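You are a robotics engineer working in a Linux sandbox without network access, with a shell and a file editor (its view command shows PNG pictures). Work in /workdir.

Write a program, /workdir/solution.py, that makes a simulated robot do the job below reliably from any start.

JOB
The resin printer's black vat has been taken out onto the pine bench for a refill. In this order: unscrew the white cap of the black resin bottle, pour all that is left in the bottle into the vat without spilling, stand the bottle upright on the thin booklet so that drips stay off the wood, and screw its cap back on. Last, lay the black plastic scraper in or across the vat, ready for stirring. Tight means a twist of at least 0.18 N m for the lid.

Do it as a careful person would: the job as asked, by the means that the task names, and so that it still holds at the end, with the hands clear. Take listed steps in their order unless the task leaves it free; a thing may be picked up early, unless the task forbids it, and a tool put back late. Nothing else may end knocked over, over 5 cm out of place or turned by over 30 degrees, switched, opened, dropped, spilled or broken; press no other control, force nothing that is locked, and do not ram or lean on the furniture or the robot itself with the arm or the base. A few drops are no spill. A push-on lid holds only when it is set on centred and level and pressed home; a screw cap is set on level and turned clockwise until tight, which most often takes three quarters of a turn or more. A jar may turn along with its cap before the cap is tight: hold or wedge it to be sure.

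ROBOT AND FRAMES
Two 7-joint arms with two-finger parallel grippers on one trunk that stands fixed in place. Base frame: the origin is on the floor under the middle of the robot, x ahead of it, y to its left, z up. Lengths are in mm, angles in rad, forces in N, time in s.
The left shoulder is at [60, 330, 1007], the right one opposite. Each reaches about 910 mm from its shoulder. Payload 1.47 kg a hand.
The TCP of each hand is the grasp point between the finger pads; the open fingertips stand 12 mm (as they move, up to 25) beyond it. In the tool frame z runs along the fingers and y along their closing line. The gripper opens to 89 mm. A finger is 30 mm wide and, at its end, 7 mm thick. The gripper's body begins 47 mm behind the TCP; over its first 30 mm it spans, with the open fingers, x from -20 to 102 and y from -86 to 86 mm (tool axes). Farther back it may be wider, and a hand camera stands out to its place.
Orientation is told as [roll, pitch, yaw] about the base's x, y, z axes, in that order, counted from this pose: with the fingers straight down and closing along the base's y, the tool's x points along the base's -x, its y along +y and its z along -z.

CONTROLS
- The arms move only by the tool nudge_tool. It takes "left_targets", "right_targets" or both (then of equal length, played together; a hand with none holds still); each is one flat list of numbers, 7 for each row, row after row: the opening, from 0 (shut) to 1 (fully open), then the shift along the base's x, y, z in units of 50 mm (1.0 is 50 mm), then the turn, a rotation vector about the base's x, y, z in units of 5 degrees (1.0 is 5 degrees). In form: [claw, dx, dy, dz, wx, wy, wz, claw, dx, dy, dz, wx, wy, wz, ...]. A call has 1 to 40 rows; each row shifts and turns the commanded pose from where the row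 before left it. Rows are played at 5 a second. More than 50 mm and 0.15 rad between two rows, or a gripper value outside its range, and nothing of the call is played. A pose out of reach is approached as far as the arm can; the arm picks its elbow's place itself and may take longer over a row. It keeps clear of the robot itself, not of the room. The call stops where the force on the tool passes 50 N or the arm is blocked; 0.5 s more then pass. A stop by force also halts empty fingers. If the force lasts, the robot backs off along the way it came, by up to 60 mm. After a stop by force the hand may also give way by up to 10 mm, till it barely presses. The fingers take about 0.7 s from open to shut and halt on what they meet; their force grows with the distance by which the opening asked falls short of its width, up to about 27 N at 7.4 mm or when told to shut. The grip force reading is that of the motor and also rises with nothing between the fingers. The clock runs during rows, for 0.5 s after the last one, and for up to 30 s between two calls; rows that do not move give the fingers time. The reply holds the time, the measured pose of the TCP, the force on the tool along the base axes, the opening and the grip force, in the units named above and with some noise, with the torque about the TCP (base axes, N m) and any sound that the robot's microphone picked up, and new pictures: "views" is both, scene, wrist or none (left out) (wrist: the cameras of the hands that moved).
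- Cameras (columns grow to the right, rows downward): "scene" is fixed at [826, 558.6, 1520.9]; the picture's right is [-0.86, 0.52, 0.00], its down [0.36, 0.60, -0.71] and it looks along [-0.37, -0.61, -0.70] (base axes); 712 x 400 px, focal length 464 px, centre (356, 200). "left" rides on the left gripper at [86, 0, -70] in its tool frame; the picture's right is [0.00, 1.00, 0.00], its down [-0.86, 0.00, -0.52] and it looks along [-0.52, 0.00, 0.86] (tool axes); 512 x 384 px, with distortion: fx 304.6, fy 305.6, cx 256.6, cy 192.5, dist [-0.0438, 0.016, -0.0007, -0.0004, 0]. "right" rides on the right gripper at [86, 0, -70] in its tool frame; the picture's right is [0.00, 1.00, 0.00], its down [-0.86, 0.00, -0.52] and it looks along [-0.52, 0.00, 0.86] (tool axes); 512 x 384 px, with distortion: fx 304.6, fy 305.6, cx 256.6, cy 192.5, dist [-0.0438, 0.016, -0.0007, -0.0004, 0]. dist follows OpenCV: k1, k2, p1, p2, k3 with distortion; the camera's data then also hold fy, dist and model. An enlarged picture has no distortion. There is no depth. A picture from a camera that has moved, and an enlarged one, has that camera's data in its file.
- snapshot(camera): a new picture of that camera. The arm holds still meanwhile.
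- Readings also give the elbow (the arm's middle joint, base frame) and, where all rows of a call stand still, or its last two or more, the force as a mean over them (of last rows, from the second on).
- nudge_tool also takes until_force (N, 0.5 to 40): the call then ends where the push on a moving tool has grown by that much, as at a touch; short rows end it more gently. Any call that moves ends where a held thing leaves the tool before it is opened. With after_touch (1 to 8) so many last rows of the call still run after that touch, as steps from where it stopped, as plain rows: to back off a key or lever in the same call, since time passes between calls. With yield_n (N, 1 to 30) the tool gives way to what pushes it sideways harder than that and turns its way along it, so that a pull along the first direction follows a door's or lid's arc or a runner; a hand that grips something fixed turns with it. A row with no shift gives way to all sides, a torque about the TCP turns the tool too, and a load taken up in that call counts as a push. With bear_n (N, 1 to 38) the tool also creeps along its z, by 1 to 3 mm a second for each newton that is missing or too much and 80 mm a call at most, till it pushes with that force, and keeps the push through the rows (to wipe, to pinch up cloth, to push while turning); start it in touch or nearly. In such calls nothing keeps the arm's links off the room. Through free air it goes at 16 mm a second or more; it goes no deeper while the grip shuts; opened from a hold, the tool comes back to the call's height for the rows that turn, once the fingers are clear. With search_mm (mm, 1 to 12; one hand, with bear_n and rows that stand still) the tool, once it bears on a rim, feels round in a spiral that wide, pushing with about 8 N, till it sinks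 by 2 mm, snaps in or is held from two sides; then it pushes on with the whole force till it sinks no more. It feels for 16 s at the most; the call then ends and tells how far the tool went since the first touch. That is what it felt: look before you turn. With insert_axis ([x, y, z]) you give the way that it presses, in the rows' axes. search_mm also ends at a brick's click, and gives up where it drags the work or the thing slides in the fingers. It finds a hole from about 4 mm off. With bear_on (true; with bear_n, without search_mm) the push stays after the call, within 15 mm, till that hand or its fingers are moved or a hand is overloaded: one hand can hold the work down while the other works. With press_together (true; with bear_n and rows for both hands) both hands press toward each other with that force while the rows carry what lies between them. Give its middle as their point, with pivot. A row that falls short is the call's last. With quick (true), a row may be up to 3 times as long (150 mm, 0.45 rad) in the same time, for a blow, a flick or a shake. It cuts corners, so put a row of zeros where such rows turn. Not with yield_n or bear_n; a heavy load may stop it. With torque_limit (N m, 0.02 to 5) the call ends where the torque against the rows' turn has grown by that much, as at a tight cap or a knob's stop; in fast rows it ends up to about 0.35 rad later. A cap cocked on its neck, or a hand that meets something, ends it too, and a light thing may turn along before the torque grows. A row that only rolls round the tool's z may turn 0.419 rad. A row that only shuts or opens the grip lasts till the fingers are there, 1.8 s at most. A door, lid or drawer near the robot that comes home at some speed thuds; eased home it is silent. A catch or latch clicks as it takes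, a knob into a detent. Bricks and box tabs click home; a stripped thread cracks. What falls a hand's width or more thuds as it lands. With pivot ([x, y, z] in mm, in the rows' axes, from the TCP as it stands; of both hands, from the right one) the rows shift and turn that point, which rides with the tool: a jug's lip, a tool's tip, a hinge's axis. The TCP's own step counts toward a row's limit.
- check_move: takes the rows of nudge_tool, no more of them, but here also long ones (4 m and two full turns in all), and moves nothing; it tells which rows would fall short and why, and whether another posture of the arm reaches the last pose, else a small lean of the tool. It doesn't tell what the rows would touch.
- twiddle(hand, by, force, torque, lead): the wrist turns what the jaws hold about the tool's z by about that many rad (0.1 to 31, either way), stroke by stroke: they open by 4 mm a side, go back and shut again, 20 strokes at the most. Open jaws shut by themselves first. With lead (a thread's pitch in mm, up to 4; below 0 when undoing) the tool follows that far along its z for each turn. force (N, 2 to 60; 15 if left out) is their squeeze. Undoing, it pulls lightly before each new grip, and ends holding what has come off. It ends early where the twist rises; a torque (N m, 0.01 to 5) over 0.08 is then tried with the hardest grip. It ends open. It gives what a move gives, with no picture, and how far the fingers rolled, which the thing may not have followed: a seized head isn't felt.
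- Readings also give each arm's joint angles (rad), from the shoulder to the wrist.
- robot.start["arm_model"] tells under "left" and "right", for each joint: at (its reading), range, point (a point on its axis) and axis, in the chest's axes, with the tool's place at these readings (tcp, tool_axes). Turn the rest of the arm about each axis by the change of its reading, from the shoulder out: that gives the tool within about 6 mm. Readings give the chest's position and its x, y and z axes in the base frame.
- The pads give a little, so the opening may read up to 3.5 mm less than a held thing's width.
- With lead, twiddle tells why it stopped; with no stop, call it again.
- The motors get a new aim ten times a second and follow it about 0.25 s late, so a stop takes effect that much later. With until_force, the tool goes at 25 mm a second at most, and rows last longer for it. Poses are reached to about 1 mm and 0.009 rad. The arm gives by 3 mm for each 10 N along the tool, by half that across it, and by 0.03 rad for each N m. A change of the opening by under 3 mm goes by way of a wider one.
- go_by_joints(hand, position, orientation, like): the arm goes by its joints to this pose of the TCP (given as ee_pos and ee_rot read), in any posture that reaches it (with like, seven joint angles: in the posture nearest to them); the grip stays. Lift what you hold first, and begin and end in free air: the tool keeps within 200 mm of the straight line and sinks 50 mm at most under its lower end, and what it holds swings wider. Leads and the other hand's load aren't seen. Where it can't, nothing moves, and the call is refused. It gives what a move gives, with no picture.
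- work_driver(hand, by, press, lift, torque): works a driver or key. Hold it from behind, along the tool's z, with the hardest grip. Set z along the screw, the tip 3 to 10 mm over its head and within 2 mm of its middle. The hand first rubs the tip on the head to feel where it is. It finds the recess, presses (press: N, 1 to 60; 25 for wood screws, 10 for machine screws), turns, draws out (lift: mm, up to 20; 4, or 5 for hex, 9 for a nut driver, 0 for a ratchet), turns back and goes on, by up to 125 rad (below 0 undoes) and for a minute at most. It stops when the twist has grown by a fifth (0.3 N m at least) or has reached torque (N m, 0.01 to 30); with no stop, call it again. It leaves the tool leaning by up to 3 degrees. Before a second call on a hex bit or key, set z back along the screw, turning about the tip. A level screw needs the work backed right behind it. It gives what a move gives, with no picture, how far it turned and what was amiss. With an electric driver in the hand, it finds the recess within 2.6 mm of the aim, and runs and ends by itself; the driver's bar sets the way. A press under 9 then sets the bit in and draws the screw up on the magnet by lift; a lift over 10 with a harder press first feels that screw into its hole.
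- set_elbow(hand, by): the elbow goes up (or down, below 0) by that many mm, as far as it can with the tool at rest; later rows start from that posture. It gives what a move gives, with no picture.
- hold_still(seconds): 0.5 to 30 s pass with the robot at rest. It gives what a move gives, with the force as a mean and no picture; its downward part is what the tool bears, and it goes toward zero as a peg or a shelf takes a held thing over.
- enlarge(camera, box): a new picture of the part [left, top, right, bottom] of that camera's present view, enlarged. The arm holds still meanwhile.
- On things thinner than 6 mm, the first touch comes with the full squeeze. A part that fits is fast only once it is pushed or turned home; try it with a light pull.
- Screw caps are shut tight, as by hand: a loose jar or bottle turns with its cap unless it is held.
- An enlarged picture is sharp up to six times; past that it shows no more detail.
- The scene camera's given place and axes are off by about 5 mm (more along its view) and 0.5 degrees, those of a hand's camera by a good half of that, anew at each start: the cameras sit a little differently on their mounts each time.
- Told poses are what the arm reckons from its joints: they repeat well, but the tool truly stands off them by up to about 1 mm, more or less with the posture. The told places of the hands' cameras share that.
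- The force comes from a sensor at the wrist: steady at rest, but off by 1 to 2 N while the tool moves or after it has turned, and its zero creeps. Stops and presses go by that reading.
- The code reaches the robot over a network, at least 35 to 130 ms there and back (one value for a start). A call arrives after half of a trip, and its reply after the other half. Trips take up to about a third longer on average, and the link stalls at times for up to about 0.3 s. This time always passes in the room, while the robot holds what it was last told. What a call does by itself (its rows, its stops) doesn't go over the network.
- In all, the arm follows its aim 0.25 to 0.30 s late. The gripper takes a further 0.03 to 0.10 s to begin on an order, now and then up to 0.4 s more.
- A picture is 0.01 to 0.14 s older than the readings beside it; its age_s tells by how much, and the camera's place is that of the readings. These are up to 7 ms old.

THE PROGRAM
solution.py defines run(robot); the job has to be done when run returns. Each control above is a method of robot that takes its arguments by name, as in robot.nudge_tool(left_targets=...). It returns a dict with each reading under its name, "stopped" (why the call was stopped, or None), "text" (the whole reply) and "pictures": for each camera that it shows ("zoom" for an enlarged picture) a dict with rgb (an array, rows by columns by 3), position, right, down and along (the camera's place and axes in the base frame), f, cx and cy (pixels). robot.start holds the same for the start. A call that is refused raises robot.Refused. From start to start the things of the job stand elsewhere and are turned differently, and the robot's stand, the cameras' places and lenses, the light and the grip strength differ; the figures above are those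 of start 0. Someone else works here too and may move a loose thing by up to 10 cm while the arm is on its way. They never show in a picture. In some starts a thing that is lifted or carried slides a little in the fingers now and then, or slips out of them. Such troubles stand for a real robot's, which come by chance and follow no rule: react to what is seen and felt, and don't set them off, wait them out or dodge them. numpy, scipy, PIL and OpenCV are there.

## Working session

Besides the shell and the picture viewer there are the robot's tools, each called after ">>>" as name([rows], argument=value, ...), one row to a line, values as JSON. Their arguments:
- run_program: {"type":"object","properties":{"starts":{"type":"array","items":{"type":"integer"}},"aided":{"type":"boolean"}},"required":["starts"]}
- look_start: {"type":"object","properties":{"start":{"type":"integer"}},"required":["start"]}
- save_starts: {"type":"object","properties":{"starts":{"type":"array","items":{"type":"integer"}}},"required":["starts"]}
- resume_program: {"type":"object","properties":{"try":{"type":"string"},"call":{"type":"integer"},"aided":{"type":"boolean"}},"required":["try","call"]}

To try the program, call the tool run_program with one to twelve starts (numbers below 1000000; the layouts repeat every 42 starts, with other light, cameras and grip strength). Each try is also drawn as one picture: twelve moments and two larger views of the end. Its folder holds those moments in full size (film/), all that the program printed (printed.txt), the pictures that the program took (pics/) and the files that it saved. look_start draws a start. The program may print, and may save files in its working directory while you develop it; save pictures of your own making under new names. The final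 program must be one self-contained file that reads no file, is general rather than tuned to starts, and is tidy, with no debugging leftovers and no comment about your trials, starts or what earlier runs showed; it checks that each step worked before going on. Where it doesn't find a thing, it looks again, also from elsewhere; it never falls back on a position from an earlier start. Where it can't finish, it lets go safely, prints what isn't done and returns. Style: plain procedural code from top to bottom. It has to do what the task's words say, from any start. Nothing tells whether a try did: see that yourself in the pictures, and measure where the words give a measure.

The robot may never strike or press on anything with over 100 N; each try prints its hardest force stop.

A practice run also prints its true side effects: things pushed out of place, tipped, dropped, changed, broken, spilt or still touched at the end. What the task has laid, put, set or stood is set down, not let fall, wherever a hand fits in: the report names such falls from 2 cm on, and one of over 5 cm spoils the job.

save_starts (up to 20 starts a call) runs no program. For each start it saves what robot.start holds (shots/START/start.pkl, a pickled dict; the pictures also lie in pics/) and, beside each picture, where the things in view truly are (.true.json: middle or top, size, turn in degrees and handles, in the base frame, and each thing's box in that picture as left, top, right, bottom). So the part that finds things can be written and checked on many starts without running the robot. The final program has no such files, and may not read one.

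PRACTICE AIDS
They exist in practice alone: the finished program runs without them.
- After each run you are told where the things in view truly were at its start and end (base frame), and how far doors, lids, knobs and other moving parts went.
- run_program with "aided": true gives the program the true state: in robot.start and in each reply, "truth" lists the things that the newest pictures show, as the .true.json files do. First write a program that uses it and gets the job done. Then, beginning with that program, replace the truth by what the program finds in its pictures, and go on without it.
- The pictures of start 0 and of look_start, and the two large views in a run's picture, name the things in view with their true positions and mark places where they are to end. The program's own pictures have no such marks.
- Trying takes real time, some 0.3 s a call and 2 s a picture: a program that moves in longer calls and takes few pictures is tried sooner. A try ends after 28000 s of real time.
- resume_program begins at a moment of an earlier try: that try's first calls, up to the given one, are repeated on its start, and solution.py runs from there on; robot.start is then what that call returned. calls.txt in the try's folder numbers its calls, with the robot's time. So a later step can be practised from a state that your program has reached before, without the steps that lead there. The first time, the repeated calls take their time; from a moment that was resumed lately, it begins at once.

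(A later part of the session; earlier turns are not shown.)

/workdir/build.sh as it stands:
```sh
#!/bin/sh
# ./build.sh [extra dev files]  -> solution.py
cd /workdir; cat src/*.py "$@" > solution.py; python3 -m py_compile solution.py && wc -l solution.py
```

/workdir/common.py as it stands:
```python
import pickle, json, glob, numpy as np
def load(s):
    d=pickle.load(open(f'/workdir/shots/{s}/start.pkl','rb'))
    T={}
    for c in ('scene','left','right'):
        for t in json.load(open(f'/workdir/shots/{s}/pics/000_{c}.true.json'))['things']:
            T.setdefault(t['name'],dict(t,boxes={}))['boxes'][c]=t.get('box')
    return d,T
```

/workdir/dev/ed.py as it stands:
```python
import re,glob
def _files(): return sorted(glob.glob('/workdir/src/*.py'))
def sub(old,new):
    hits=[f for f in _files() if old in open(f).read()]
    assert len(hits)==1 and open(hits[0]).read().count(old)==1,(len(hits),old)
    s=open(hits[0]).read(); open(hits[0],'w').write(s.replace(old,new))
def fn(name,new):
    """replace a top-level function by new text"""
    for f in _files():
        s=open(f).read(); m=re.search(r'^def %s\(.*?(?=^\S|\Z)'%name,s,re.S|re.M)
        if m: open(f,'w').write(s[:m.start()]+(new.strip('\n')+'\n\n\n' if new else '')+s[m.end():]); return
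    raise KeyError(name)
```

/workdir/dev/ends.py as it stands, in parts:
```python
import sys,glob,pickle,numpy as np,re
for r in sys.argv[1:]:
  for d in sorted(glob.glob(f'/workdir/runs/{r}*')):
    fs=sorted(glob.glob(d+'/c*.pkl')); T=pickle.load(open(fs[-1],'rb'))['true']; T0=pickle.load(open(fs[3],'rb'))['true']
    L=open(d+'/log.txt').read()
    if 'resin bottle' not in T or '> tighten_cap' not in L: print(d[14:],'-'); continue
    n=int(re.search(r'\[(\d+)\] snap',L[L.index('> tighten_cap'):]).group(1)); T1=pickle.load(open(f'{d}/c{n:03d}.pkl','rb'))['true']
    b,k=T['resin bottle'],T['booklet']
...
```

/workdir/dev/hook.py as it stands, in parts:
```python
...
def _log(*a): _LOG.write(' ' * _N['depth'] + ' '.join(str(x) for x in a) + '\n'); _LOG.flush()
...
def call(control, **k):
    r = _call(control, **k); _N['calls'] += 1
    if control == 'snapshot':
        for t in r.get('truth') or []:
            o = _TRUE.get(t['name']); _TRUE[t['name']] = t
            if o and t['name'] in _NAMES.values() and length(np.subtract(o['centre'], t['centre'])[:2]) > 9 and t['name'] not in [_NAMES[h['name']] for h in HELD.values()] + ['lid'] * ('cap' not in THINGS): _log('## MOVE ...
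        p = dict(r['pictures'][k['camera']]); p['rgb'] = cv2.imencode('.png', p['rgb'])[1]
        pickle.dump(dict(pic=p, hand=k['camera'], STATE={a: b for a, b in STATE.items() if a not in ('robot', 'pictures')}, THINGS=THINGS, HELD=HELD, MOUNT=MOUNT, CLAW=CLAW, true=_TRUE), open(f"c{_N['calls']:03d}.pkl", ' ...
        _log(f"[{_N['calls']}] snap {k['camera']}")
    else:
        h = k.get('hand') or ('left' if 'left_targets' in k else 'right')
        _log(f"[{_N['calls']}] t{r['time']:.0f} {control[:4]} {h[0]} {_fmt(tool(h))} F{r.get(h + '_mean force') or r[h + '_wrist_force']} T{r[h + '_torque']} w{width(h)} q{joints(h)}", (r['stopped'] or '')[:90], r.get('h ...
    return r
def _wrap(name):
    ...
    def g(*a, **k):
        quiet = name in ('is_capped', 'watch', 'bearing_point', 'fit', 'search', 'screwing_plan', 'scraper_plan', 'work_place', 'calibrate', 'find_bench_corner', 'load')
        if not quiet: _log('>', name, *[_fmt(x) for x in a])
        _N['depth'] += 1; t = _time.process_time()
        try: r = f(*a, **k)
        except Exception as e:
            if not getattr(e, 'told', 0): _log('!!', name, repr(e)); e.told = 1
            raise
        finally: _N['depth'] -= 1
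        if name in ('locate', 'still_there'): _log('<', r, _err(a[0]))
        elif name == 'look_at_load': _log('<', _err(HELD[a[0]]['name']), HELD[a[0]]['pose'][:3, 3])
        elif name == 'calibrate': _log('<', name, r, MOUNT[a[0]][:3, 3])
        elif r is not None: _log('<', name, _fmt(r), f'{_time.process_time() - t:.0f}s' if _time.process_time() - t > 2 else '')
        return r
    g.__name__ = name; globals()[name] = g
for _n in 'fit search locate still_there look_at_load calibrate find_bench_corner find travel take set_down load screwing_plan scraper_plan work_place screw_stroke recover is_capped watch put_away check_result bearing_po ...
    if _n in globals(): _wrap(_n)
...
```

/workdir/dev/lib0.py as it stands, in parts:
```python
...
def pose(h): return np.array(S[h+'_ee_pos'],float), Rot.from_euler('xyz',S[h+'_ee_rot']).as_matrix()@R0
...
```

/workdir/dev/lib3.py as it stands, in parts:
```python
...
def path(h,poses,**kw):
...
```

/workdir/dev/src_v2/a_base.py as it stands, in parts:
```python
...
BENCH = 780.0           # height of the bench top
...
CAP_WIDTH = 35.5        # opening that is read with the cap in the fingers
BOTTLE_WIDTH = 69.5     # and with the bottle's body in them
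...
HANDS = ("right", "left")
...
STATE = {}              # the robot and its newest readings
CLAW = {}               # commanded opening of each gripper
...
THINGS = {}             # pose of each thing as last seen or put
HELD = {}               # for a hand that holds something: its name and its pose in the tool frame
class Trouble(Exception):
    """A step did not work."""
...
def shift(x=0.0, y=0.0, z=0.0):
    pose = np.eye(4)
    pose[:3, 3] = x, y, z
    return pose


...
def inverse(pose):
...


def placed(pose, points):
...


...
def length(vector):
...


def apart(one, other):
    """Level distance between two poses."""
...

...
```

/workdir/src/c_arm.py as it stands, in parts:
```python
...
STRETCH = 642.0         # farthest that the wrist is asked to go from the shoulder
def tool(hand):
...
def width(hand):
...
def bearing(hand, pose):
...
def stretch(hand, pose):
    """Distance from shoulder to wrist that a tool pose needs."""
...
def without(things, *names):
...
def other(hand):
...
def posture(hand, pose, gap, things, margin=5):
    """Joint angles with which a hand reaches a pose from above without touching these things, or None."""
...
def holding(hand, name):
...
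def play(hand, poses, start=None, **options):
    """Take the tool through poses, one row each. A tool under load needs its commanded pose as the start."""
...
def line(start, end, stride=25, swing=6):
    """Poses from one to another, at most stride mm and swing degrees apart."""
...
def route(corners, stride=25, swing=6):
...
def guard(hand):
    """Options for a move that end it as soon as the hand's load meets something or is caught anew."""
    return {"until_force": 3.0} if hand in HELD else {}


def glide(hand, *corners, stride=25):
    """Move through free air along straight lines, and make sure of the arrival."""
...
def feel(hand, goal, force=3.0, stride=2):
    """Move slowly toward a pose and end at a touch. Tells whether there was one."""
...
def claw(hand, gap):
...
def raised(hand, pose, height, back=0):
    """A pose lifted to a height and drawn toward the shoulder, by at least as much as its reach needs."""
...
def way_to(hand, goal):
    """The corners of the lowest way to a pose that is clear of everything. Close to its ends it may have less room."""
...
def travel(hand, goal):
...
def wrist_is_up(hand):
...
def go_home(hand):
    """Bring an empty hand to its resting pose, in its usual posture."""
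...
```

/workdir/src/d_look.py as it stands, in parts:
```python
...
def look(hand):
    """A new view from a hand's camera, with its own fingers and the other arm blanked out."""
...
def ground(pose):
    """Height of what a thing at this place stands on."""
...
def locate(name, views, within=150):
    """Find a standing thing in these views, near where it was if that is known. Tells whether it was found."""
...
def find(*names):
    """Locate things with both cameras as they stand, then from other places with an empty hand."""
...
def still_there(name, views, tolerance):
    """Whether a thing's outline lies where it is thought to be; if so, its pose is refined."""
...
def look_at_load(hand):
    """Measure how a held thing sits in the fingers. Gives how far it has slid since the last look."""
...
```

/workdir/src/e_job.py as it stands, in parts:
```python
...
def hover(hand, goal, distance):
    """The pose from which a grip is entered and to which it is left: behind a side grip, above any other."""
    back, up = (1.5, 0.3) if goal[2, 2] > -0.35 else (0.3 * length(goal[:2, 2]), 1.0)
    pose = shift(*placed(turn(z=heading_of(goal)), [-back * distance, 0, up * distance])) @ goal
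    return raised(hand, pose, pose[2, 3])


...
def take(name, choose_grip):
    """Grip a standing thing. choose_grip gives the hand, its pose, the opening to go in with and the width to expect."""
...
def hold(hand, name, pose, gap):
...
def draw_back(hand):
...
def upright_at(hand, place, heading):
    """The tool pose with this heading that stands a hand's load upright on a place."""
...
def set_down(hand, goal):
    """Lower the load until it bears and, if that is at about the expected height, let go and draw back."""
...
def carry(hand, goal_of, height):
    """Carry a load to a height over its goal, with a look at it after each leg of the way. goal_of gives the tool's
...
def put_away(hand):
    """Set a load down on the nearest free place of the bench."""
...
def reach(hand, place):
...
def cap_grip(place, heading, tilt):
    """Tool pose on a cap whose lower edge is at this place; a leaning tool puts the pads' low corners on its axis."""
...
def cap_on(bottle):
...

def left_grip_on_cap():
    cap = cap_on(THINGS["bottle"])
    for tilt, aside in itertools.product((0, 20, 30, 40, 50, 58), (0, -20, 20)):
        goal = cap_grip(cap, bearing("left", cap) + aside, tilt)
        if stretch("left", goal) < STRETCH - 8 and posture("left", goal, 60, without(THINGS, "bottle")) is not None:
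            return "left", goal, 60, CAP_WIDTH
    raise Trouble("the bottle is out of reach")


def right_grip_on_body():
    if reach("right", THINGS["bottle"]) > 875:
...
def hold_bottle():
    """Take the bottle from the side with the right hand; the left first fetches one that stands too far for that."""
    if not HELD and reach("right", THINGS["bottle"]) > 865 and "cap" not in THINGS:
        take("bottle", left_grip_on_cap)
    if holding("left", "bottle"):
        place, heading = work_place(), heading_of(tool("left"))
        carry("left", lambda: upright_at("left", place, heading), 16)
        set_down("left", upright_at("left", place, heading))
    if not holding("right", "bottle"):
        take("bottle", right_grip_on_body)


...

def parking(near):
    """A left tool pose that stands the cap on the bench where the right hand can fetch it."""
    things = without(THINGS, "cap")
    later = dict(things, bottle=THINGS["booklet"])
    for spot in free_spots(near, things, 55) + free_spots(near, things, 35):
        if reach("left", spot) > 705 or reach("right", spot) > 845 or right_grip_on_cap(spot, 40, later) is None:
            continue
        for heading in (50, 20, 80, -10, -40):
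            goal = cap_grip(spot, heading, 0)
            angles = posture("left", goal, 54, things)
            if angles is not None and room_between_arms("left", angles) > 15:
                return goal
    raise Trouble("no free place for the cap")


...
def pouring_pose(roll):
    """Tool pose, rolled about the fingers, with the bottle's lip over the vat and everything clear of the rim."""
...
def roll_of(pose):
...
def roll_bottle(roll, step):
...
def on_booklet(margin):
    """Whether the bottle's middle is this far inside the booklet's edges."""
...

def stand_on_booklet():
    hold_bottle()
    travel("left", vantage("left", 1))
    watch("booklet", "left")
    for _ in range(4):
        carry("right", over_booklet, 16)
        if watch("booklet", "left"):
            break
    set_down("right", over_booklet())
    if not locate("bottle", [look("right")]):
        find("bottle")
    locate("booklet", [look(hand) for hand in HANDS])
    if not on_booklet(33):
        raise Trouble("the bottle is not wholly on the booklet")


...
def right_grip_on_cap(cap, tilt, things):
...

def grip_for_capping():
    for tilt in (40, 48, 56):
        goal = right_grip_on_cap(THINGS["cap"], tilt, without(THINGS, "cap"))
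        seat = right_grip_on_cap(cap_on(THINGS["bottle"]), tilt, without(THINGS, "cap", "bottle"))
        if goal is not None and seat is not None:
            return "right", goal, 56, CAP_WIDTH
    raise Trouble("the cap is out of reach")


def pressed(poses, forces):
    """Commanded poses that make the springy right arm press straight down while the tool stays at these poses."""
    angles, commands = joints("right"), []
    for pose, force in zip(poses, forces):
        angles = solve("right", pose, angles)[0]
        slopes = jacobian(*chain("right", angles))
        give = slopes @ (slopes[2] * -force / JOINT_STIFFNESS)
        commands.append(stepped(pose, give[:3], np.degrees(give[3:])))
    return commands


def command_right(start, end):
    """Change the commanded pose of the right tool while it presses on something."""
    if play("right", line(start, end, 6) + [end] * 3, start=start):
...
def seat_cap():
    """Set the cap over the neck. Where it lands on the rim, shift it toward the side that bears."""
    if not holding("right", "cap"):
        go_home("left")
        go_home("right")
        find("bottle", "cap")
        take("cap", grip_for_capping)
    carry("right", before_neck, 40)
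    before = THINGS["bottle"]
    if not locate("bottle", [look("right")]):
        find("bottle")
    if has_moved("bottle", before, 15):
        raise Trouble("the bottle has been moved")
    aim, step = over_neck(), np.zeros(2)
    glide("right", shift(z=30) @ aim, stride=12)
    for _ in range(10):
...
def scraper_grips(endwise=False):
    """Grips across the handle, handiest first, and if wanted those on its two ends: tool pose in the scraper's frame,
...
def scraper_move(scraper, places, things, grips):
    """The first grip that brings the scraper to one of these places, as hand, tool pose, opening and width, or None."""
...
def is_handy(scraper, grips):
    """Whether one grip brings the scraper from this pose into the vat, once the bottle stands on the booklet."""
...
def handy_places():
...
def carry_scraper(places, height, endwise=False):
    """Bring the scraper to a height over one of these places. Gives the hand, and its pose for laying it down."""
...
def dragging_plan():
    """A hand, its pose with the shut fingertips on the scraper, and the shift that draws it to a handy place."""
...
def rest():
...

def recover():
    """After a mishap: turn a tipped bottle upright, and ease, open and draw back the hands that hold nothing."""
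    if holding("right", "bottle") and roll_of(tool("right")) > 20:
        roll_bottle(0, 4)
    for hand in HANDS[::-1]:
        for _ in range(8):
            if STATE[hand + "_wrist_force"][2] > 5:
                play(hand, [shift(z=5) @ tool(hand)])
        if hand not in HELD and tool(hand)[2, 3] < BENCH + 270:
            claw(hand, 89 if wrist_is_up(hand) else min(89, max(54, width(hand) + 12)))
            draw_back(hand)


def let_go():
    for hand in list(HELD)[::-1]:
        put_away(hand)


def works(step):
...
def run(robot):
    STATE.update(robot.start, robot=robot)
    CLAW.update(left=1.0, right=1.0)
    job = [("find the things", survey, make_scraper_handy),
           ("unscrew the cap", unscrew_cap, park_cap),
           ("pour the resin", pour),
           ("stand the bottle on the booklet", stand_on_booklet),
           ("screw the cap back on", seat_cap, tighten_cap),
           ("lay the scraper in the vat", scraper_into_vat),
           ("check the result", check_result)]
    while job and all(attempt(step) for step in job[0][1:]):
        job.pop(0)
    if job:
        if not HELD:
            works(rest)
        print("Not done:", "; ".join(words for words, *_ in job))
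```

```bash
cd /workdir && cat > /tmp/e.py <<'EOF'
exec(open('/workdir/dev/ed.py').read())
fn('make_scraper_handy','''
def drag_scraper():
    """Draw a scraper that no grip reaches along the bench with the fingertips. Gives the hand that did it."""
    hand, touch, move = dragging_plan()
    go_home(other(hand))
    claw(hand, 0)
    travel(hand, hover(hand, touch, 30))
    if still_there("scraper", [look(hand)], 8):
        glide(hand, shift(z=8) @ touch)
        if feel(hand, shift(z=-6) @ touch):
            start, down = tool(hand), shift(z=-5)
            play(hand, route([start, down @ start, down @ move @ start, move @ start], 3), until_force=20)
    draw_back(hand)
    claw(hand, 70)
    return hand


def make_scraper_handy():
    """Move the scraper nearer if it could not be brought into the vat from where it lies."""
    for _ in range(3):
        if HELD or not is_handy(THINGS["scraper"], scraper_grips()):
            places = handy_places()
            if HELD or scraper_move(THINGS["scraper"], places, THINGS, scraper_grips(endwise=True)):
                hand, goal = carry_scraper(places, 18, endwise=True)
                set_down(hand, goal)
            else:
                hand = drag_scraper()
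            if not locate("scraper", [look(hand)]):
                find("scraper")
''')
fn('left_grip_on_cap','''
def left_grip_on_cap():
    """A grip of the left hand on the cap, whether that lies on the bench or sits on the bottle."""
    name, cap = ("cap", THINGS["cap"]) if "cap" in THINGS else ("bottle", cap_on(THINGS["bottle"]))
    for tilt, aside in itertools.product((0, 20, 30, 40, 50, 58), (0, -20, 20)):
        goal = cap_grip(cap, bearing("left", cap) + aside, tilt)
        if stretch("left", goal) < STRETCH - 8 and posture("left", goal, 60, without(THINGS, name)) is not None:
            return "left", goal, 60, CAP_WIDTH
    raise Trouble(f"the {name} is out of reach")
''')
sub('''    if not HELD and reach("right", THINGS["bottle"]) > 865 and "cap" not in THINGS:''','''    if holding("right", "bottle") and width("right") < BOTTLE_WIDTH - 6:
        put_away("right")
    if not HELD and reach("right", THINGS["bottle"]) > 865 and "cap" not in THINGS:''')
sub('''            goal = cap_grip(spot, heading, 0)
''','''            goal = upright_at("left", spot, heading)
''')
sub('''def parking(near):
    """A left tool pose that stands the cap on the bench where the right hand can fetch it."""
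    things = without(THINGS, "cap")
''','''def parking():
    """A left tool pose that stands the cap on the bench where the right hand can fetch it."""
    near, things = THINGS["cap"], without(THINGS, "cap")
''')
fn('park_cap','''
def put_cap_down():
    goal = parking()
    carry("left", lambda: goal, 16)
    set_down("left", goal)


def park_cap():
    """Take the cap aside and the bottle out of its way, over the vat, and put the cap on the bench."""
    if holding("left", "cap"):
        if apart(THINGS["cap"], THINGS["bottle"]) < 50:
            glide("left", raised("left", shift(-20, 100) @ tool("left"), tool("left")[2, 3] + 20), stride=15)
        hold_bottle()
        carry("right", lambda: pouring_pose(0), 0)
        put_cap_down()
    go_home("left")
    find("cap")
''')
sub('''def stand_on_booklet():
    hold_bottle()
''','''def stand_on_booklet():
    if not holding("right", "bottle"):
        hold_bottle()
''')
fn('grip_for_capping','''
def grip_for_capping():
    for tilt in (40, 48, 56):
        goal = right_grip_on_cap(THINGS["cap"], tilt, without(THINGS, "cap"))
        seat = right_grip_on_cap(cap_on(THINGS["bottle"]), tilt, without(THINGS, "cap", "bottle"))
        if goal is not None and seat is not None:
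            return "right", goal, 56, CAP_WIDTH
    raise Trouble("the cap is out of the right hand's reach")


def fetch_cap():
    """Take the cap with the right hand; the left first brings one that lies too far for that."""
    if not HELD:
        rest()
        find("bottle", "cap")
        if not works(grip_for_capping):
            take("cap", left_grip_on_cap)
    if holding("left", "cap"):
        put_cap_down()
    if not holding("right", "cap"):
        take("cap", grip_for_capping)
''')
sub('''    if not holding("right", "cap"):
        go_home("left")
        go_home("right")
        find("bottle", "cap")
        take("cap", grip_for_capping)
    carry''','''    fetch_cap()
    carry''')
fn('check_result','''
def check_bottle():
    """With the hands clear, see that the capped bottle stands on the booklet, and put it back there if not."""
    if not HELD:
        rest()
        find("bottle", "vat")
    if HELD or (locate("booklet", [look(hand) for hand in HANDS]) and not on_booklet(22)):
        stand_on_booklet()
        rest()


def catch_bottle():
    """The fingers have closed on the shoulder of a slipping bottle. Unless it stands, take it by the neck."""
    hold("right", "bottle", THINGS["bottle"] @ shift(z=-44), 89)
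    look_at_load("right")
    del HELD["right"]
    bottle = THINGS["bottle"]
    if bottle[2, 2] < 0.99 or bottle[2, 3] > BENCH + 8 or ground(bottle) > BENCH:
        play("right", line(tool("right"), shift(*25 * bottle[:3, 2]) @ tool("right"), 3))
        hold("right", "bottle", bottle @ shift(z=12), 89)
''')
fn('recover','''
def recover():
    """After a mishap: secure what is held, and ease, open and draw back the hands that hold nothing."""
    if "right" not in HELD and wrist_is_up("right") and CLAW["right"] == 0 and width("right") > 20:
        catch_bottle()
    for hand in HANDS[::-1]:
        for _ in range(8):
            if STATE[hand + "_wrist_force"][2] > 5:
                play(hand, [shift(z=5) @ tool(hand)])
        if hand in HELD:
            look_at_load(hand)
        elif tool(hand)[2, 3] < BENCH + 270:
            claw(hand, 89 if wrist_is_up(hand) else min(89, max(54, width(hand) + 12)))
            draw_back(hand)
    if holding("right", "bottle") and roll_of(tool("right")) > 20:
        roll_bottle(0, 4)
''')
sub('''seat_cap, tighten_cap),''','''seat_cap, tighten_cap, check_bottle),''')
sub('''("check the result", check_result)''','''("check the result", check_bottle)''')
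EOF
python3 /tmp/e.py; sed -i 's/put_away check_result/put_away check_bottle carry catch_bottle drag_scraper fetch_cap/' dev/hook.py
sed -i "s/elif name == 'look_at_load': _log('<', _err/elif name == 'look_at_load': _log('<', f'{r:.0f}', _err/; s/ w{width(h)} q/ w{width(h)}{' LOWGRIP' if h in HELD and r[h+'_grip_force']<12 else ''} q/" dev/hook.py
grep -n "wrist_is_up" src/*.py | head; grep -h "pour" -A60 runs/020_start15/log.txt | grep "nudg r" | head -9 | cut -c1-150
```

```text
src/c_arm.py:296:def wrist_is_up(hand):
src/c_arm.py:313:    if wrist_is_up(hand):
src/e_job.py:184:    if not wrist_is_up("right"):
src/e_job.py:704:    if "right" not in HELD and wrist_is_up("right") and CLAW["right"] == 0 and width("right") > 20:
src/e_job.py:713:            claw(hand, 89 if wrist_is_up(hand) else min(89, max(54, width(hand) + 12)))
  [89] t161 nudg r <610,58,914 h52 t79> F[-0.05, 0.26, -1.03] T[-0.03, 0.01, -0.01] w71.2 q[ 0.4  0.5  0.2  2.   2.6  0.7 -2.8]  
 [91] t165 nudg r <575,93,914 h41 t79> F[0.2, -0.5, -1.8] T[0.07, -0.08, 0.04] w71.2 q[ 0.3  0.4  0.3  2.   2.7  0.7 -2.2]  
 [95] t173 nudg r <569,107,898 h16 t79> F[0.2, -0.2, -1.4] T[0.0, -0.05, 0.02] w71.2 q[ 0.2  0.5  0.5  2.   2.8  0.7 -1.8]  
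 [98] t180 nudg r <575,109,899 h-64 t80> F[0.2, -0.2, -1.7] T[0.04, -0.07, 0.02] w71.2 q[ 0.1  0.6  0.5  2.   2.8  0.7 -1.5]  
 [101] t186 nudg r <582,108,897 h-101 t79> F[0.5, -0.5, -1.7] T[0.1, -0.08, 0.08] w71.2 q[ 0.1  0.6  0.6  2.   2.8  0.6 -1.3]  
 [104] t192 nudg r <599,101,890 h-115 t79> F[1.0, -0.7, -0.4] T[-0.01, 0.03, 0.14] w71.2 q[-0.   0.7  0.7  1.9  2.7  0.6 -1. ]  
 [107] t200 nudg r <621,86,911 h-122 t79> F[0.7, -0.7, -0.7] T[0.02, 0.0, 0.11] w71.2 q[-0.2  0.7  0.8  1.8  2.6  0.5 -0.7]  
 [110] t224 nudg r <576,94,912 h41 t79> F[-0.1, -0.4, -0.6] T[0.02, -0.03, 0.01] w70.9 q[ 0.3  0.5  0.3  2.   2.7  0.7 -2.2]  
```

```bash
cd /workdir && cat > /tmp/e.py <<'EOF'
exec(open('/workdir/dev/ed.py').read())
fn('wrist_is_up','''
def is_sideways(pose):
    return pose[2, 2] > -0.35
''')
sub('''    if wrist_is_up(hand):
        travel''','''    if is_sideways(tool(hand)):
        travel''')
sub('if not wrist_is_up("right"):','if not is_sideways(tool("right")):')
sub('and wrist_is_up("right") and','and is_sideways(tool("right")) and')
sub('89 if wrist_is_up(hand) else','89 if is_sideways(tool(hand)) else')
sub('if goal[2, 2] > -0.35 else','if is_sideways(goal) else')
sub('{"until_force": 3.0}','{"until_force": 3.5}')
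EOF
python3 /tmp/e.py
cat > dev/mkinj.py <<'EOF'
# python3 dev/mkinj.py start:kind ... -> /tmp/inj.py  (test-only: relaxes the grip once, to exercise the recovery)
import sys; sys.path[:0]=['/workdir']
from common import load
cfg={}
for a in sys.argv[1:]:
    s,k=a.split(':'); d,T=load(int(s)%42); cfg[tuple(T['booklet']['centre'][:2])]=k
open('/tmp/inj.py','w').write('_CFG=%r\n'%cfg+'''
import inspect
_INJ = {}
def _rim(p): return abs(abs(placed(inverse(THINGS['vat']), p[:3, 3])[0]) - 95) < 12
_KINDS = {
 'rim': ('park_cap', 'bottle', lambda t, p: _rim(p)),
 'invat': ('park_cap', 'bottle', lambda t, p: apart(p, THINGS['vat']) < 50),
 'roll30': ('bottle_over_vat', 'bottle', lambda t, p: roll_of(t) > 18),
 'roll60': ('pour', 'bottle', lambda t, p: roll_of(t) > 58),
 'roll100': ('pour', 'bottle', lambda t, p: roll_of(t) > 100),
 'roll140': ('pour', 'bottle', lambda t, p: roll_of(t) > 140),
 'rim2': ('stand_on_booklet', 'bottle', lambda t, p: _rim(p)),
 'invat2': ('stand_on_booklet', 'bottle', lambda t, p: True),
 'book': ('stand_on_booklet', 'bottle', lambda t, p: apart(p, THINGS['booklet']) < 70),
 'capl': ('put_cap_down', 'cap', lambda t, p: p[2, 3] < 930),
 'capr': ('seat_cap', 'cap', lambda t, p: p[2, 3] > 850),
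 'scr': ('scraper_into_vat', 'scraper', lambda t, p: apart(p, THINGS['vat']) < 90),
 'scr0': ('scraper_into_vat', 'scraper', lambda t, p: p[2, 3] > 820),
 'botl': ('hold_bottle', 'bottle', lambda t, p: True),
}
_play = play
def play(hand, poses, start=None, **o):
    if 'kind' not in _INJ and 'booklet' in THINGS: _INJ['kind'] = next((k for c, k in _CFG.items() if length(THINGS['booklet'][:2, 3] - c) < 9), None)
    if _INJ.get('kind') and hand in HELD and 'until_force' in o:
        phase, name, cond = _KINDS[_INJ['kind']]
        if HELD[hand]['name'] == name and any(f.function == phase for f in inspect.stack(0)):
            ks = [k for k, t in enumerate(poses[:36]) if cond(t, t @ HELD[hand]['pose'])]
            if ks and ks[0] < len(poses) - 3: _INJ.update(kind=None, row=ks[0], hand=hand); _log('## INJECT row', ks[0], 'of', len(poses))
    return _play(hand, poses, start, **o)
_call2 = call
def call(control, **k):
    if 'row' in _INJ and control == 'nudge_tool':
        h = _INJ['hand']; r = _INJ.pop('row'); rows = np.reshape(k[h + '_targets'], (-1, 7))
        n = 2 if length(rows[r, 1:4]) > 0.16 else 5
        rows[r:min(r + n, len(rows) - 1), 0] = (width(h) + 4) / 89; k[h + '_targets'] = rows.ravel().tolist()
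    return _call2(control, **k)
''')
EOF
python3 dev/mkinj.py 17:rim 18:invat 19:roll30 20:roll140 21:rim2 22:scr && ./build.sh dev/hook.py /tmp/inj.py
```

```text
1631 solution.py
```

>>> run_program(starts=[10,11,17,18,19,20,21,22], aided=true)

```text
start 10: the program ran to its end; ended at 633 s after 350 calls; force stops 0; side effects: none; picture: runs/024_start10/film.png
truly, at the start (base frame, mm): resin bottle middle [861.0, 57.0, 859.0], turned -161.0 degrees; resin vat middle [670.0, 0.0, 795.0], turned 90.0 degrees; booklet middle [848.0, -258.0, 782.0], turned -89.0 degrees; plastic scraper middle [903.0, -142.0, 786.0], turned 1.0 degrees
truly, at the end (base frame, mm): resin bottle middle [842.0, -259.0, 863.0], turned 154.0 degrees; resin vat middle [670.0, 0.0, 795.0], turned 90.0 degrees; booklet middle [846.0, -258.0, 782.0], turned -90.0 degrees; plastic scraper middle [669.0, 7.0, 793.0], turned 90.0 degrees; lid middle [842.0, -259.0, 938.0], turned 170.0 degrees; tile case front clasp middle [856.0, 443.0, 966.0], turned to -0.0 degrees (shut 0.0, open 60.0); wooden tile middle [812.0, 493.0, 938.0], turned -8.0 degrees; plywood card middle [787.0, 322.0, 806.0], turned 1.0 degrees; plywood card middle [790.0, 323.0, 802.0], turned 1.0 degrees; plywood card middle [790.0, 323.0, 798.0], turned -1.0 degrees; plywood card middle [790.0, 324.0, 794.0], turned 0.0 degrees; plywood card middle [787.0, 322.0, 790.0], turned -1.0 degrees; plywood card middle [788.0, 321.0, 786.0], turned 0.0 degrees
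truly, parts that move: tile case front clasp turns from 0 (shut) to 60 (open) degrees: -0 at the start, -0 to -0 on the way, -0 at the end; wash and cure station door turns from 0 (shut) to 110 (open) degrees: 0 at the start, 0 to 0 on the way, 0 at the end; wash and cure station power switch turns from -7 (shut) to 7 (open) degrees: -7 at the start, -7 to -7 on the way, -7 at the end; wash and cure station start button slides from 0 (shut) to 3 (open) mm: -0 at the start, -0 to -0 on the way, -0 at the end; wash and cure station mode dial turns from 0 (shut) to 70 (open) degrees: -0 at the start, -0 to -0 on the way, -0 at the end
calls 350 time 631.9

start 11: the program ran to its end; ended at 547 s after 399 calls; force stops 0; side effects: resin bottle tipped; spilled 4 ml or g; something was spilt; picture: runs/024_start11/film.png
truly, at the start (base frame, mm): resin bottle middle [887.0, 159.0, 859.0], turned 102.0 degrees; resin vat middle [620.0, 50.0, 795.0], turned 90.0 degrees; booklet middle [645.0, -206.0, 782.0], turned 62.0 degrees; plastic scraper middle [900.0, -131.0, 786.0], turned 96.0 degrees
truly, at the end (base frame, mm): resin bottle middle [673.0, 254.0, 819.0], turned 177.0 degrees; resin vat middle [620.0, 50.0, 795.0], turned 90.0 degrees; booklet middle [645.0, -206.0, 782.0], turned 62.0 degrees; plastic scraper middle [869.0, -148.0, 786.0], turned 160.0 degrees; lid middle [607.0, 224.0, 788.0], turned -48.0 degrees; tile case front clasp middle [806.0, 493.0, 966.0], turned to -0.0 degrees (shut 0.0, open 60.0); plywood card middle [738.0, 376.0, 805.0], turned -1.0 degrees; plywood card middle [740.0, 373.0, 801.0], turned 1.0 degrees; plywood card middle [740.0, 373.0, 797.0], turned -1.0 degrees; wash and cure station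 door middle [951.0, 52.0, 1127.0], turned to 0.0 degrees (shut 0.0, open 110.0); plywood card middle [740.0, 374.0, 794.0], turned 0.0 degrees; wooden tile middle [762.0, 543.0, 938.0], turned -8.0 degrees; plywood card middle [737.0, 372.0, 790.0], turned -1.0 degrees; plywood card middle [738.0, 371.0, 786.0], turned 0.0 degrees; plywood card middle [740.0, 372.0, 782.0], turned 1.0 degrees
truly, parts that move: tile case front clasp turns from 0 (shut) to 60 (open) degrees: -0 at the start, -0 to -0 on the way, -0 at the end; wash and cure station door turns from 0 (shut) to 110 (open) degrees: 0 at the start, 0 to 0 on the way, 0 at the end; wash and cure station power switch turns from -7 (shut) to 7 (open) degrees: -7 at the start, -7 to -7 on the way, -7 at the end; wash and cure station start button slides from 0 (shut) to 3 (open) mm: -0 at the start, -0 to -0 on the way, -0 at the end; wash and cure station mode dial turns from 0 (shut) to 70 (open) degrees: -0 at the start, -0 to -0 on the way, -0 at the end; resin printer print button slides from 0 (shut) to 3 (open) mm: -0 at the start, -0 to -0 on the way, -0 at the end
park cap: the bottle slipped in the right hand
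park cap: the bottle was not found
park cap: the bottle was not found
pour: the bottle was not found
pour: the bottle was not found
pour: the bottle was not found
pour: the bottle was not found
pour: the bottle was not found
Not done: pour the resin; stand the bottle on the booklet; screw the cap back on; lay the scraper in the vat; check the result
calls 399 time 546.6

start 17: the program ran to its end; ended at 540 s after 316 calls; force stops 0; side effects: none; picture: runs/024_start17/film.png
truly, at the start (base frame, mm): resin bottle middle [776.0, 215.0, 859.0], turned 65.0 degrees; resin vat middle [620.0, 50.0, 795.0], turned 90.0 degrees; booklet middle [648.0, -205.0, 782.0], turned 43.0 degrees; plastic scraper middle [792.0, -6.0, 786.0], turned 128.0 degrees
truly, at the end (base frame, mm): resin bottle middle [638.0, -201.0, 863.0], turned 15.0 degrees; resin vat middle [620.0, 50.0, 795.0], turned 90.0 degrees; booklet middle [646.0, -204.0, 782.0], turned 42.0 degrees; plastic scraper middle [622.0, 50.0, 793.0], turned 90.0 degrees; lid middle [638.0, -201.0, 938.0], turned 12.0 degrees; plywood card middle [737.0, 372.0, 806.0], turned 1.0 degrees; plywood card middle [740.0, 373.0, 802.0], turned 1.0 degrees; plywood card middle [740.0, 373.0, 798.0], turned -1.0 degrees; wash and cure station door middle [951.0, 52.0, 1127.0], turned to 0.0 degrees (shut 0.0, open 110.0); plywood card middle [740.0, 374.0, 794.0], turned 0.0 degrees; plywood card middle [737.0, 372.0, 790.0], turned -1.0 degrees; plywood card middle [738.0, 371.0, 786.0], turned 0.0 degrees; plywood card middle [740.0, 372.0, 782.0], turned 1.0 degrees
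truly, parts that move: wash and cure station door turns from 0 (shut) to 110 (open) degrees: 0 at the start, 0 to 0 on the way, 0 at the end; wash and cure station mode dial turns from 0 (shut) to 70 (open) degrees: -0 at the start, -0 to -0 on the way, -0 at the end; resin printer print button slides from 0 (shut) to 3 (open) mm: -0 at the start, -0 to -0 on the way, -0 at the end; wash and cure station start button slides from 0 (shut) to 3 (open) mm: -0 at the start, -0 to -0 on the way, -0 at the end; wash and cure station power switch turns from -7 (shut) to 7 (open) degrees: -7 at the start, -7 to -7 on the way, -7 at the end; tile case front clasp turns from 0 (shut) to 60 (open) degrees: -0 at the start, -0 to -0 on the way, -0 at the end
scraper into vat: the scraper slipped in the left hand
calls 316 time 539.3

start 18: the program ran to its end; ended at 596 s after 310 calls; force stops 0; side effects: none; picture: runs/024_start18/film.png
truly, at the start (base frame, mm): resin bottle middle [644.0, 206.0, 859.0], turned -80.0 degrees; resin vat middle [610.0, 29.0, 795.0], turned -163.0 degrees; booklet middle [668.0, -174.0, 782.0], turned 34.0 degrees; plastic scraper middle [824.0, -49.0, 786.0], turned 81.0 degrees; wooden tile middle [719.0, 591.0, 938.0], turned -8.0 degrees; wooden tile middle [712.0, 543.0, 938.0], turned -8.0 degrees
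truly, at the end (base frame, mm): resin bottle middle [660.0, -170.0, 863.0], turned -138.0 degrees; resin vat middle [610.0, 29.0, 795.0], turned -163.0 degrees; booklet middle [664.0, -174.0, 782.0], turned 33.0 degrees; plastic scraper middle [609.0, 30.0, 793.0], turned -163.0 degrees; lid middle [660.0, -170.0, 938.0], turned -115.0 degrees; tile case front clasp middle [756.0, 493.0, 966.0], turned to -0.0 degrees (shut 0.0, open 60.0); wash and cure station door middle [901.0, 52.0, 1127.0], turned to 0.0 degrees (shut 0.0, open 110.0); plywood card middle [687.0, 372.0, 806.0], turned 1.0 degrees; plywood card middle [690.0, 373.0, 802.0], turned 1.0 degrees; plywood card middle [690.0, 373.0, 798.0], turned -1.0 degrees; wooden tile middle [712.0, 543.0, 938.0], turned -8.0 degrees; plywood card middle [690.0, 374.0, 794.0], turned 0.0 degrees; plywood card middle [687.0, 372.0, 790.0], turned -1.0 degrees; plywood card middle [688.0, 371.0, 786.0], turned 0.0 degrees; plywood card middle [690.0, 372.0, 782.0], turned 1.0 degrees; wooden tile middle [762.0, 536.0, 938.0], turned -8.0 degrees
truly, parts that move: wash and cure station door turns from 0 (shut) to 110 (open) degrees: 0 at the start, 0 to 0 on the way, 0 at the end; tile case front clasp turns from 0 (shut) to 60 (open) degrees: -0 at the start, -0 to -0 on the way, -0 at the end; wash and cure station start button slides from 0 (shut) to 3 (open) mm: -0 at the start, -0 to -0 on the way, -0 at the end; wash and cure station power switch turns from -7 (shut) to 7 (open) degrees: -7 at the start, -7 to -7 on the way, -7 at the end; wash and cure station mode dial turns from 0 (shut) to 70 (open) degrees: -0 at the start, -0 to -0 on the way, -0 at the end; resin printer print button slides from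 0 (shut) to 3 (open) mm: -0 at the start, -0 to -0 on the way, -0 at the end
calls 310 time 595.1

start 19: the program ran to its end; ended at 546 s after 313 calls; force stops 0; side effects: none; picture: runs/024_start19/film.png
truly, at the start (base frame, mm): resin bottle middle [838.0, 178.0, 859.0], turned -66.0 degrees; resin vat middle [640.0, 47.0, 795.0], turned 2.0 degrees; booklet middle [759.0, -258.0, 782.0], turned 175.0 degrees; plastic scraper middle [797.0, -116.0, 786.0], turned 7.0 degrees; lid middle [838.0, 178.0, 933.0], turned -66.0 degrees; plywood card middle [737.0, 322.0, 806.0], turned 1.0 degrees; plywood card middle [740.0, 323.0, 802.0], turned 1.0 degrees; plywood card middle [740.0, 323.0, 798.0], turned -1.0 degrees
truly, at the end (base frame, mm): resin bottle middle [748.0, -254.0, 863.0], turned -96.0 degrees; resin vat middle [640.0, 47.0, 795.0], turned 2.0 degrees; booklet middle [757.0, -257.0, 782.0], turned 175.0 degrees; plastic scraper middle [639.0, 47.0, 793.0], turned 4.0 degrees; lid middle [748.0, -254.0, 938.0], turned -106.0 degrees; tile case front clasp middle [806.0, 443.0, 966.0], turned to -0.0 degrees (shut 0.0, open 60.0); wooden tile middle [762.0, 493.0, 938.0], turned -8.0 degrees; plywood card middle [737.0, 322.0, 806.0], turned 1.0 degrees; plywood card middle [740.0, 323.0, 802.0], turned 1.0 degrees; plywood card middle [740.0, 323.0, 798.0], turned -1.0 degrees; plywood card middle [740.0, 324.0, 794.0], turned 0.0 degrees; plywood card middle [737.0, 322.0, 790.0], turned -1.0 degrees; wooden tile middle [812.0, 486.0, 938.0], turned -8.0 degrees; clear tile case lid middle [815.0, 510.0, 973.0], turned -8.0 degrees; plywood card middle [738.0, 321.0, 786.0], turned 0.0 degrees; plywood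 card middle [740.0, 322.0, 782.0], turned 1.0 degrees
truly, parts that move: wash and cure station door turns from 0 (shut) to 110 (open) degrees: 0 at the start, 0 to 0 on the way, 0 at the end; tile case front clasp turns from 0 (shut) to 60 (open) degrees: -0 at the start, -0 to -0 on the way, -0 at the end; wash and cure station mode dial turns from 0 (shut) to 70 (open) degrees: -0 at the start, -0 to -0 on the way, -0 at the end; resin printer print button slides from 0 (shut) to 3 (open) mm: -0 at the start, -0 to -0 on the way, -0 at the end; wash and cure station start button slides from 0 (shut) to 3 (open) mm: -0 at the start, -0 to -0 on the way, -0 at the end; wash and cure station power switch turns from -7 (shut) to 7 (open) degrees: -7 at the start, -7 to -7 on the way, -7 at the end
pour: the right hand met something over the vat
stand on booklet: the bottle slid in the right hand
calls 313 time 545.1

start 20: the program ran to its end; ended at 281 s after 242 calls; force stops 0; side effects: none; picture: runs/024_start20/film.png
truly, at the start (base frame, mm): resin bottle middle [719.0, 78.0, 859.0], turned -140.0 degrees; resin vat middle [570.0, 0.0, 795.0], turned 90.0 degrees; booklet middle [601.0, -268.0, 782.0], turned -99.0 degrees; plastic scraper middle [806.0, -146.0, 786.0], turned -21.0 degrees; pipe reducer middle [662.0, 672.0, 842.0], turned 0.0 degrees; wooden tile middle [719.0, 541.0, 938.0], turned -8.0 degrees; wooden tile middle [712.0, 493.0, 938.0], turned -8.0 degrees; clear offcut box lid middle [745.0, 525.0, 920.0], turned -4.0 degrees; clear tile case lid middle [765.0, 510.0, 973.0], turned -8.0 degrees; wood block middle [685.0, 555.0, 810.0], turned -6.0 degrees; wooden tile middle [768.0, 534.0, 938.0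], turned -8.0 degrees; clear tile case middle [765.0, 510.0, 946.0], turned -8.0 degrees; wooden tile middle [762.0, 486.0, 938.0], turned -8.0 degrees; wood block middle [685.0, 495.0, 817.0], turned -3.0 degrees; tile case front clasp middle [756.0, 443.0, 966.0], turned to -0.0 degrees (shut 0.0, open 60.0); clear offcut box middle [741.0, 525.0, 847.0], turned -4.0 degrees
truly, at the end (base frame, mm): resin bottle middle [719.0, 78.0, 859.0], turned -140.0 degrees; resin vat middle [570.0, 0.0, 795.0], turned 90.0 degrees; booklet middle [601.0, -268.0, 782.0], turned -99.0 degrees; plastic scraper middle [806.0, -146.0, 786.0], turned -21.0 degrees; lid middle [719.0, 78.0, 933.0], turned -140.0 degrees; tile case front clasp middle [756.0, 443.0, 966.0], turned to -0.0 degrees (shut 0.0, open 60.0); wooden tile middle [712.0, 493.0, 938.0], turned -8.0 degrees; plywood card middle [687.0, 322.0, 806.0], turned 1.0 degrees; plywood card middle [690.0, 323.0, 802.0], turned 1.0 degrees; wooden tile middle [762.0, 486.0, 938.0], turned -8.0 degrees; clear tile case lid middle [765.0, 510.0, 973.0], turned -8.0 degrees; plywood card middle [690.0, 323.0, 798.0], turned -1.0 degrees; plywood card middle [690.0, 324.0, 794.0], turned 0.0 degrees; plywood card middle [687.0, 322.0, 790.0], turned -1.0 degrees; plywood card middle [688.0, 321.0, 786.0], turned 0.0 degrees; plywood card middle [690.0, 322.0, 782.0], turned 1.0 degrees
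truly, parts that move: tile case front clasp turns from 0 (shut) to 60 (open) degrees: -0 at the start, -0 to -0 on the way, -0 at the end; wash and cure station door turns from 0 (shut) to 110 (open) degrees: 0 at the start, 0 to 0 on the way, 0 at the end; wash and cure station mode dial turns from 0 (shut) to 70 (open) degrees: -0 at the start, -0 to -0 on the way, -0 at the end; wash and cure station power switch turns from -7 (shut) to 7 (open) degrees: -7 at the start, -7 to -7 on the way, -7 at the end; wash and cure station start button slides from 0 (shut) to 3 (open) mm: -0 at the start, -0 to -0 on the way, -0 at the end
survey: the vat was not found
survey: the vat was not found
survey: the vat was not found
survey: the vat was not found
survey: the vat was not found
Not done: find the things; unscrew the cap; pour the resin; stand the bottle on the booklet; screw the cap back on; lay the scraper in the vat; check the result
calls 242 time 281.2

start 21: the program ran to its end; ended at 421 s after 282 calls; force stops 0; side effects: resin bottle tipped; picture: runs/024_start21/film.png
truly, at the start (base frame, mm): resin bottle middle [697.0, 178.0, 859.0], turned -172.0 degrees; resin vat middle [570.0, 100.0, 795.0], turned 90.0 degrees; booklet middle [783.0, -146.0, 782.0], turned -33.0 degrees; plastic scraper middle [552.0, -105.0, 786.0], turned 95.0 degrees; lid middle [697.0, 178.0, 933.0], turned -172.0 degrees
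truly, at the end (base frame, mm): resin bottle middle [767.0, 29.0, 816.0], turned 89.0 degrees; resin vat middle [570.0, 100.0, 795.0], turned 90.0 degrees; booklet middle [783.0, -146.0, 782.0], turned -33.0 degrees; plastic scraper middle [552.0, -105.0, 786.0], turned 95.0 degrees; wash and cure station door middle [901.0, 102.0, 1127.0], turned to 0.0 degrees (shut 0.0, open 110.0); lid middle [658.0, 264.0, 788.0], turned 102.0 degrees; tile case front clasp middle [756.0, 543.0, 966.0], turned to -0.0 degrees (shut 0.0, open 60.0); plywood card middle [687.0, 422.0, 806.0], turned 1.0 degrees; plywood card middle [690.0, 423.0, 802.0], turned 1.0 degrees; plywood card middle [690.0, 423.0, 798.0], turned -1.0 degrees; plywood card middle [690.0, 424.0, 794.0], turned 0.0 degrees; plywood card middle [687.0, 422.0, 790.0], turned -1.0 degrees; plywood card middle [688.0, 421.0, 786.0], turned 0.0 degrees; plywood card middle [690.0, 422.0, 782.0], turned 1.0 degrees
truly, parts that move: wash and cure station door turns from 0 (shut) to 110 (open) degrees: 0 at the start, 0 to 0 on the way, 0 at the end; tile case front clasp turns from 0 (shut) to 60 (open) degrees: -0 at the start, -0 to -0 on the way, -0 at the end; wash and cure station start button slides from 0 (shut) to 3 (open) mm: -0 at the start, -0 to -0 on the way, -0 at the end; wash and cure station mode dial turns from 0 (shut) to 70 (open) degrees: -0 at the start, -0 to -0 on the way, -0 at the end; wash and cure station power switch turns from -7 (shut) to 7 (open) degrees: -7 at the start, -7 to -7 on the way, -7 at the end; resin printer print button slides from 0 (shut) to 3 (open) mm: -0 at the start, -0 to -0 on the way, -0 at the end
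stand on booklet: the bottle slipped in the right hand
stand on booklet: the bottle was not found
stand on booklet: the bottle was not found
stand on booklet: the bottle was not found
stand on booklet: the bottle was not found
Not done: stand the bottle on the booklet; screw the cap back on; lay the scraper in the vat; check the result
calls 282 time 421.0

start 22: the program ran to its end; ended at 529 s after 305 calls; force stops 0; side effects: none; picture: runs/024_start22/film.png
truly, at the start (base frame, mm): resin bottle middle [685.0, 312.0, 859.0], turned 176.0 degrees; resin vat middle [620.0, 100.0, 795.0], turned 90.0 degrees; booklet middle [809.0, -161.0, 782.0], turned -4.0 degrees; plastic scraper middle [623.0, -86.0, 786.0], turned -177.0 degrees
truly, at the end (base frame, mm): resin bottle middle [803.0, -164.0, 863.0], turned 129.0 degrees; resin vat middle [620.0, 100.0, 795.0], turned 90.0 degrees; booklet middle [806.0, -161.0, 782.0], turned -5.0 degrees; plastic scraper middle [620.0, 97.0, 793.0], turned -91.0 degrees; lid middle [803.0, -164.0, 938.0], turned 133.0 degrees; wash and cure station door middle [951.0, 102.0, 1127.0], turned to 0.0 degrees (shut 0.0, open 110.0); plywood card middle [737.0, 422.0, 806.0], turned 1.0 degrees; plywood card middle [740.0, 423.0, 802.0], turned 1.0 degrees; plywood card middle [740.0, 423.0, 798.0], turned -1.0 degrees
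truly, parts that move: wash and cure station door turns from 0 (shut) to 110 (open) degrees: 0 at the start, 0 to 0 on the way, 0 at the end; wash and cure station mode dial turns from 0 (shut) to 70 (open) degrees: -0 at the start, -0 to -0 on the way, -0 at the end; wash and cure station start button slides from 0 (shut) to 3 (open) mm: -0 at the start, -0 to -0 on the way, -0 at the end; wash and cure station power switch turns from -7 (shut) to 7 (open) degrees: -7 at the start, -7 to -7 on the way, -7 at the end; resin printer print button slides from 0 (shut) to 3 (open) mm: -0 at the start, -0 to -0 on the way, -0 at the end; tile case front clasp turns from 0 (shut) to 60 (open) degrees: -0 at the start, -0 to -0 on the way, -0 at the end
scraper into vat: the scraper slipped in the right hand
calls 305 time 528.4
```

```bash
cd /workdir; grep "INJECT\|!!\|LOWGRIP\|MOVED" runs/024*/log.txt | grep -v "not found" | sed 's/runs.024_//; s/log.txt: *//; s/ q\[.*\]//' | cut -c1-150 | head -40; cat > ctx <<'EOF'
#!/bin/sh
# ./ctx RUN_startS pattern before after
f=/workdir/runs/$1/log.txt; n=$(grep -n "$2" $f | head -1 | cut -d: -f1)
sed -n "$((n-$3)),$((n+$4))p" $f | sed 's/ q\[[^]]*\]//; s/ T\[[^]]*\]//; s/  */ /g; s/, /,/g; s/ truetilt 0//; s/ nudg//; s/ (\(right\|left\) hand): the force on.*/ force/' | grep -v " snap \|< fit\|< search\|> look_at\|> still\|> locate" | cut -c1-130
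EOF
chmod +x ctx; ./ctx 024_start11 '!! ' 22 32
```

```text
start11/## INJECT row 5 of 16
start11/!! carry Trouble('the bottle slipped in the right hand')
start11/## MOVED resin bottle [707.0, 228.0, 904.0] [673.0, 254.0, 819.0] 87
start17/## INJECT row 5 of 15
start17/!! carry Trouble('the scraper slipped in the left hand')
start17/## MOVED plastic scraper [792.0, -6.0, 840.0] [757.0, 11.0, 786.0] 0
start17/## MOVED plastic scraper [757.0, 11.0, 786.0] [811.0, -72.0, 786.0] 0
start18/## INJECT row 9 of 14
start19/## INJECT row 5 of 12
start19/[100] t171 nudg r <607,75,921 h47 t81> F[0.1, -0.3, 0.2] T[0.03, -0.02, 0.03] w75.6 LOWGRIP stopped in row 8 (right hand): the force on the to
start19/!! pour Trouble('the right hand met something over the vat')
start19/!! carry Trouble('the bottle slid in the right hand')
start21/## INJECT row 8 of 25
start21/!! carry Trouble('the bottle slipped in the right hand')
start21/## MOVED resin bottle [558.0, 108.0, 905.0] [767.0, 29.0, 816.0] 90
start22/## INJECT row 6 of 17
start22/!! carry Trouble('the scraper slipped in the right hand')
start22/## MOVED plastic scraper [623.0, -86.0, 839.0] [645.0, -43.0, 786.0] 0
 [97] t147 l <708,228,954 h95 t0> F[0.43,-0.93,-1.04] w48.3 
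 [98] t151 l <709,227,952 h15 t0> F[0.06,0.16,-0.17] w48.3 
 [99] t152 l <709,227,952 h15 t0> F[0.14,0.17,-0.1] w35.1 
 [100] t156 l <708,228,954 h95 t0> F[0.3,-0.1,-1.2] w35.1 
 [101] t159 l <708,228,966 h95 t0> F[0.2,0.0,-0.2] w35.1 
 [102] t160 l <708,228,980 h95 t0> F[-0.2,-0.5,-0.1] w35.1 
 [103] t161 l <708,228,980 h95 t0> F[-0.27,-0.53,-0.25] w35.1 
> park_cap
 [104] t166 l <688,328,1000 h95 t0> F[0.2,0.28,-0.13] w35.1 
 > carry right _ 0
 [105] t168 r <708,228,886 h55 t80> F[0.3,0.1,-1.3] w69.3 
 < 2 bottle <707,228,798 h-5 t0> ERR [ 0.9 0.7 -0.4] [-87.1 -0.8 14.1]
 [107] t170 r <708,229,913 h55 t80> F[0.27,0.01,-1.11] w69.3 
 < 0 bottle <707,228,825 h-5 t1> ERR [ 0.9 0.4 -0.2] [-87.3 -0.8 13.9]
 ## INJECT row 5 of 16
 [109] t179 r <611,59,913 h52 t80> F[-0.19,0.18,0.33] w0.0 
 !! carry Trouble('the bottle slipped in the right hand')
> recover
 ## MOVED resin bottle [707.0,228.0,904.0] [673.0,254.0,819.0] 87
 < 2 cap <687,327,974 h95 t0> ERR [-0.7 0.6 -2. ] [-1.5 -0.4 26.1]
 [111] t181 r <610,59,913 h52 t80> F[-0.12,0.05,0.17] w88.8 
 [112] t184 r <551,-18,932 h52 t80> F[-0.33,-0.11,0.04] w88.8 
> park_cap
 > take bottle _
 [113] t185 r <551,-18,932 h52 t80> F[-0.07,-0.04,-0.11] w88.8 
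 > travel right <542,-21,934 h49 t80>
 [114] t186 r <541,-21,934 h49 t80> F[-0.09,-0.09,0.08] w88.8 
 < False bottle <610,59,825 h-8 t0> ERR [ -62.4 -195.4 84.6] truetilt 87
 > find bottle
 < False bottle <610,59,825 h-8 t0> ERR [ -62.4 -195.4 84.6] truetilt 87
 > travel right <560,-220,1130 h28 t80>
 [118] t190 r <560,-220,1130 h28 t80> F[-0.49,-0.07,0.28] w88.8 
 [119] t192 go_b r <560,-230,1160 h15 t49> F[0.4,-0.3,0.5] w88.8 
```

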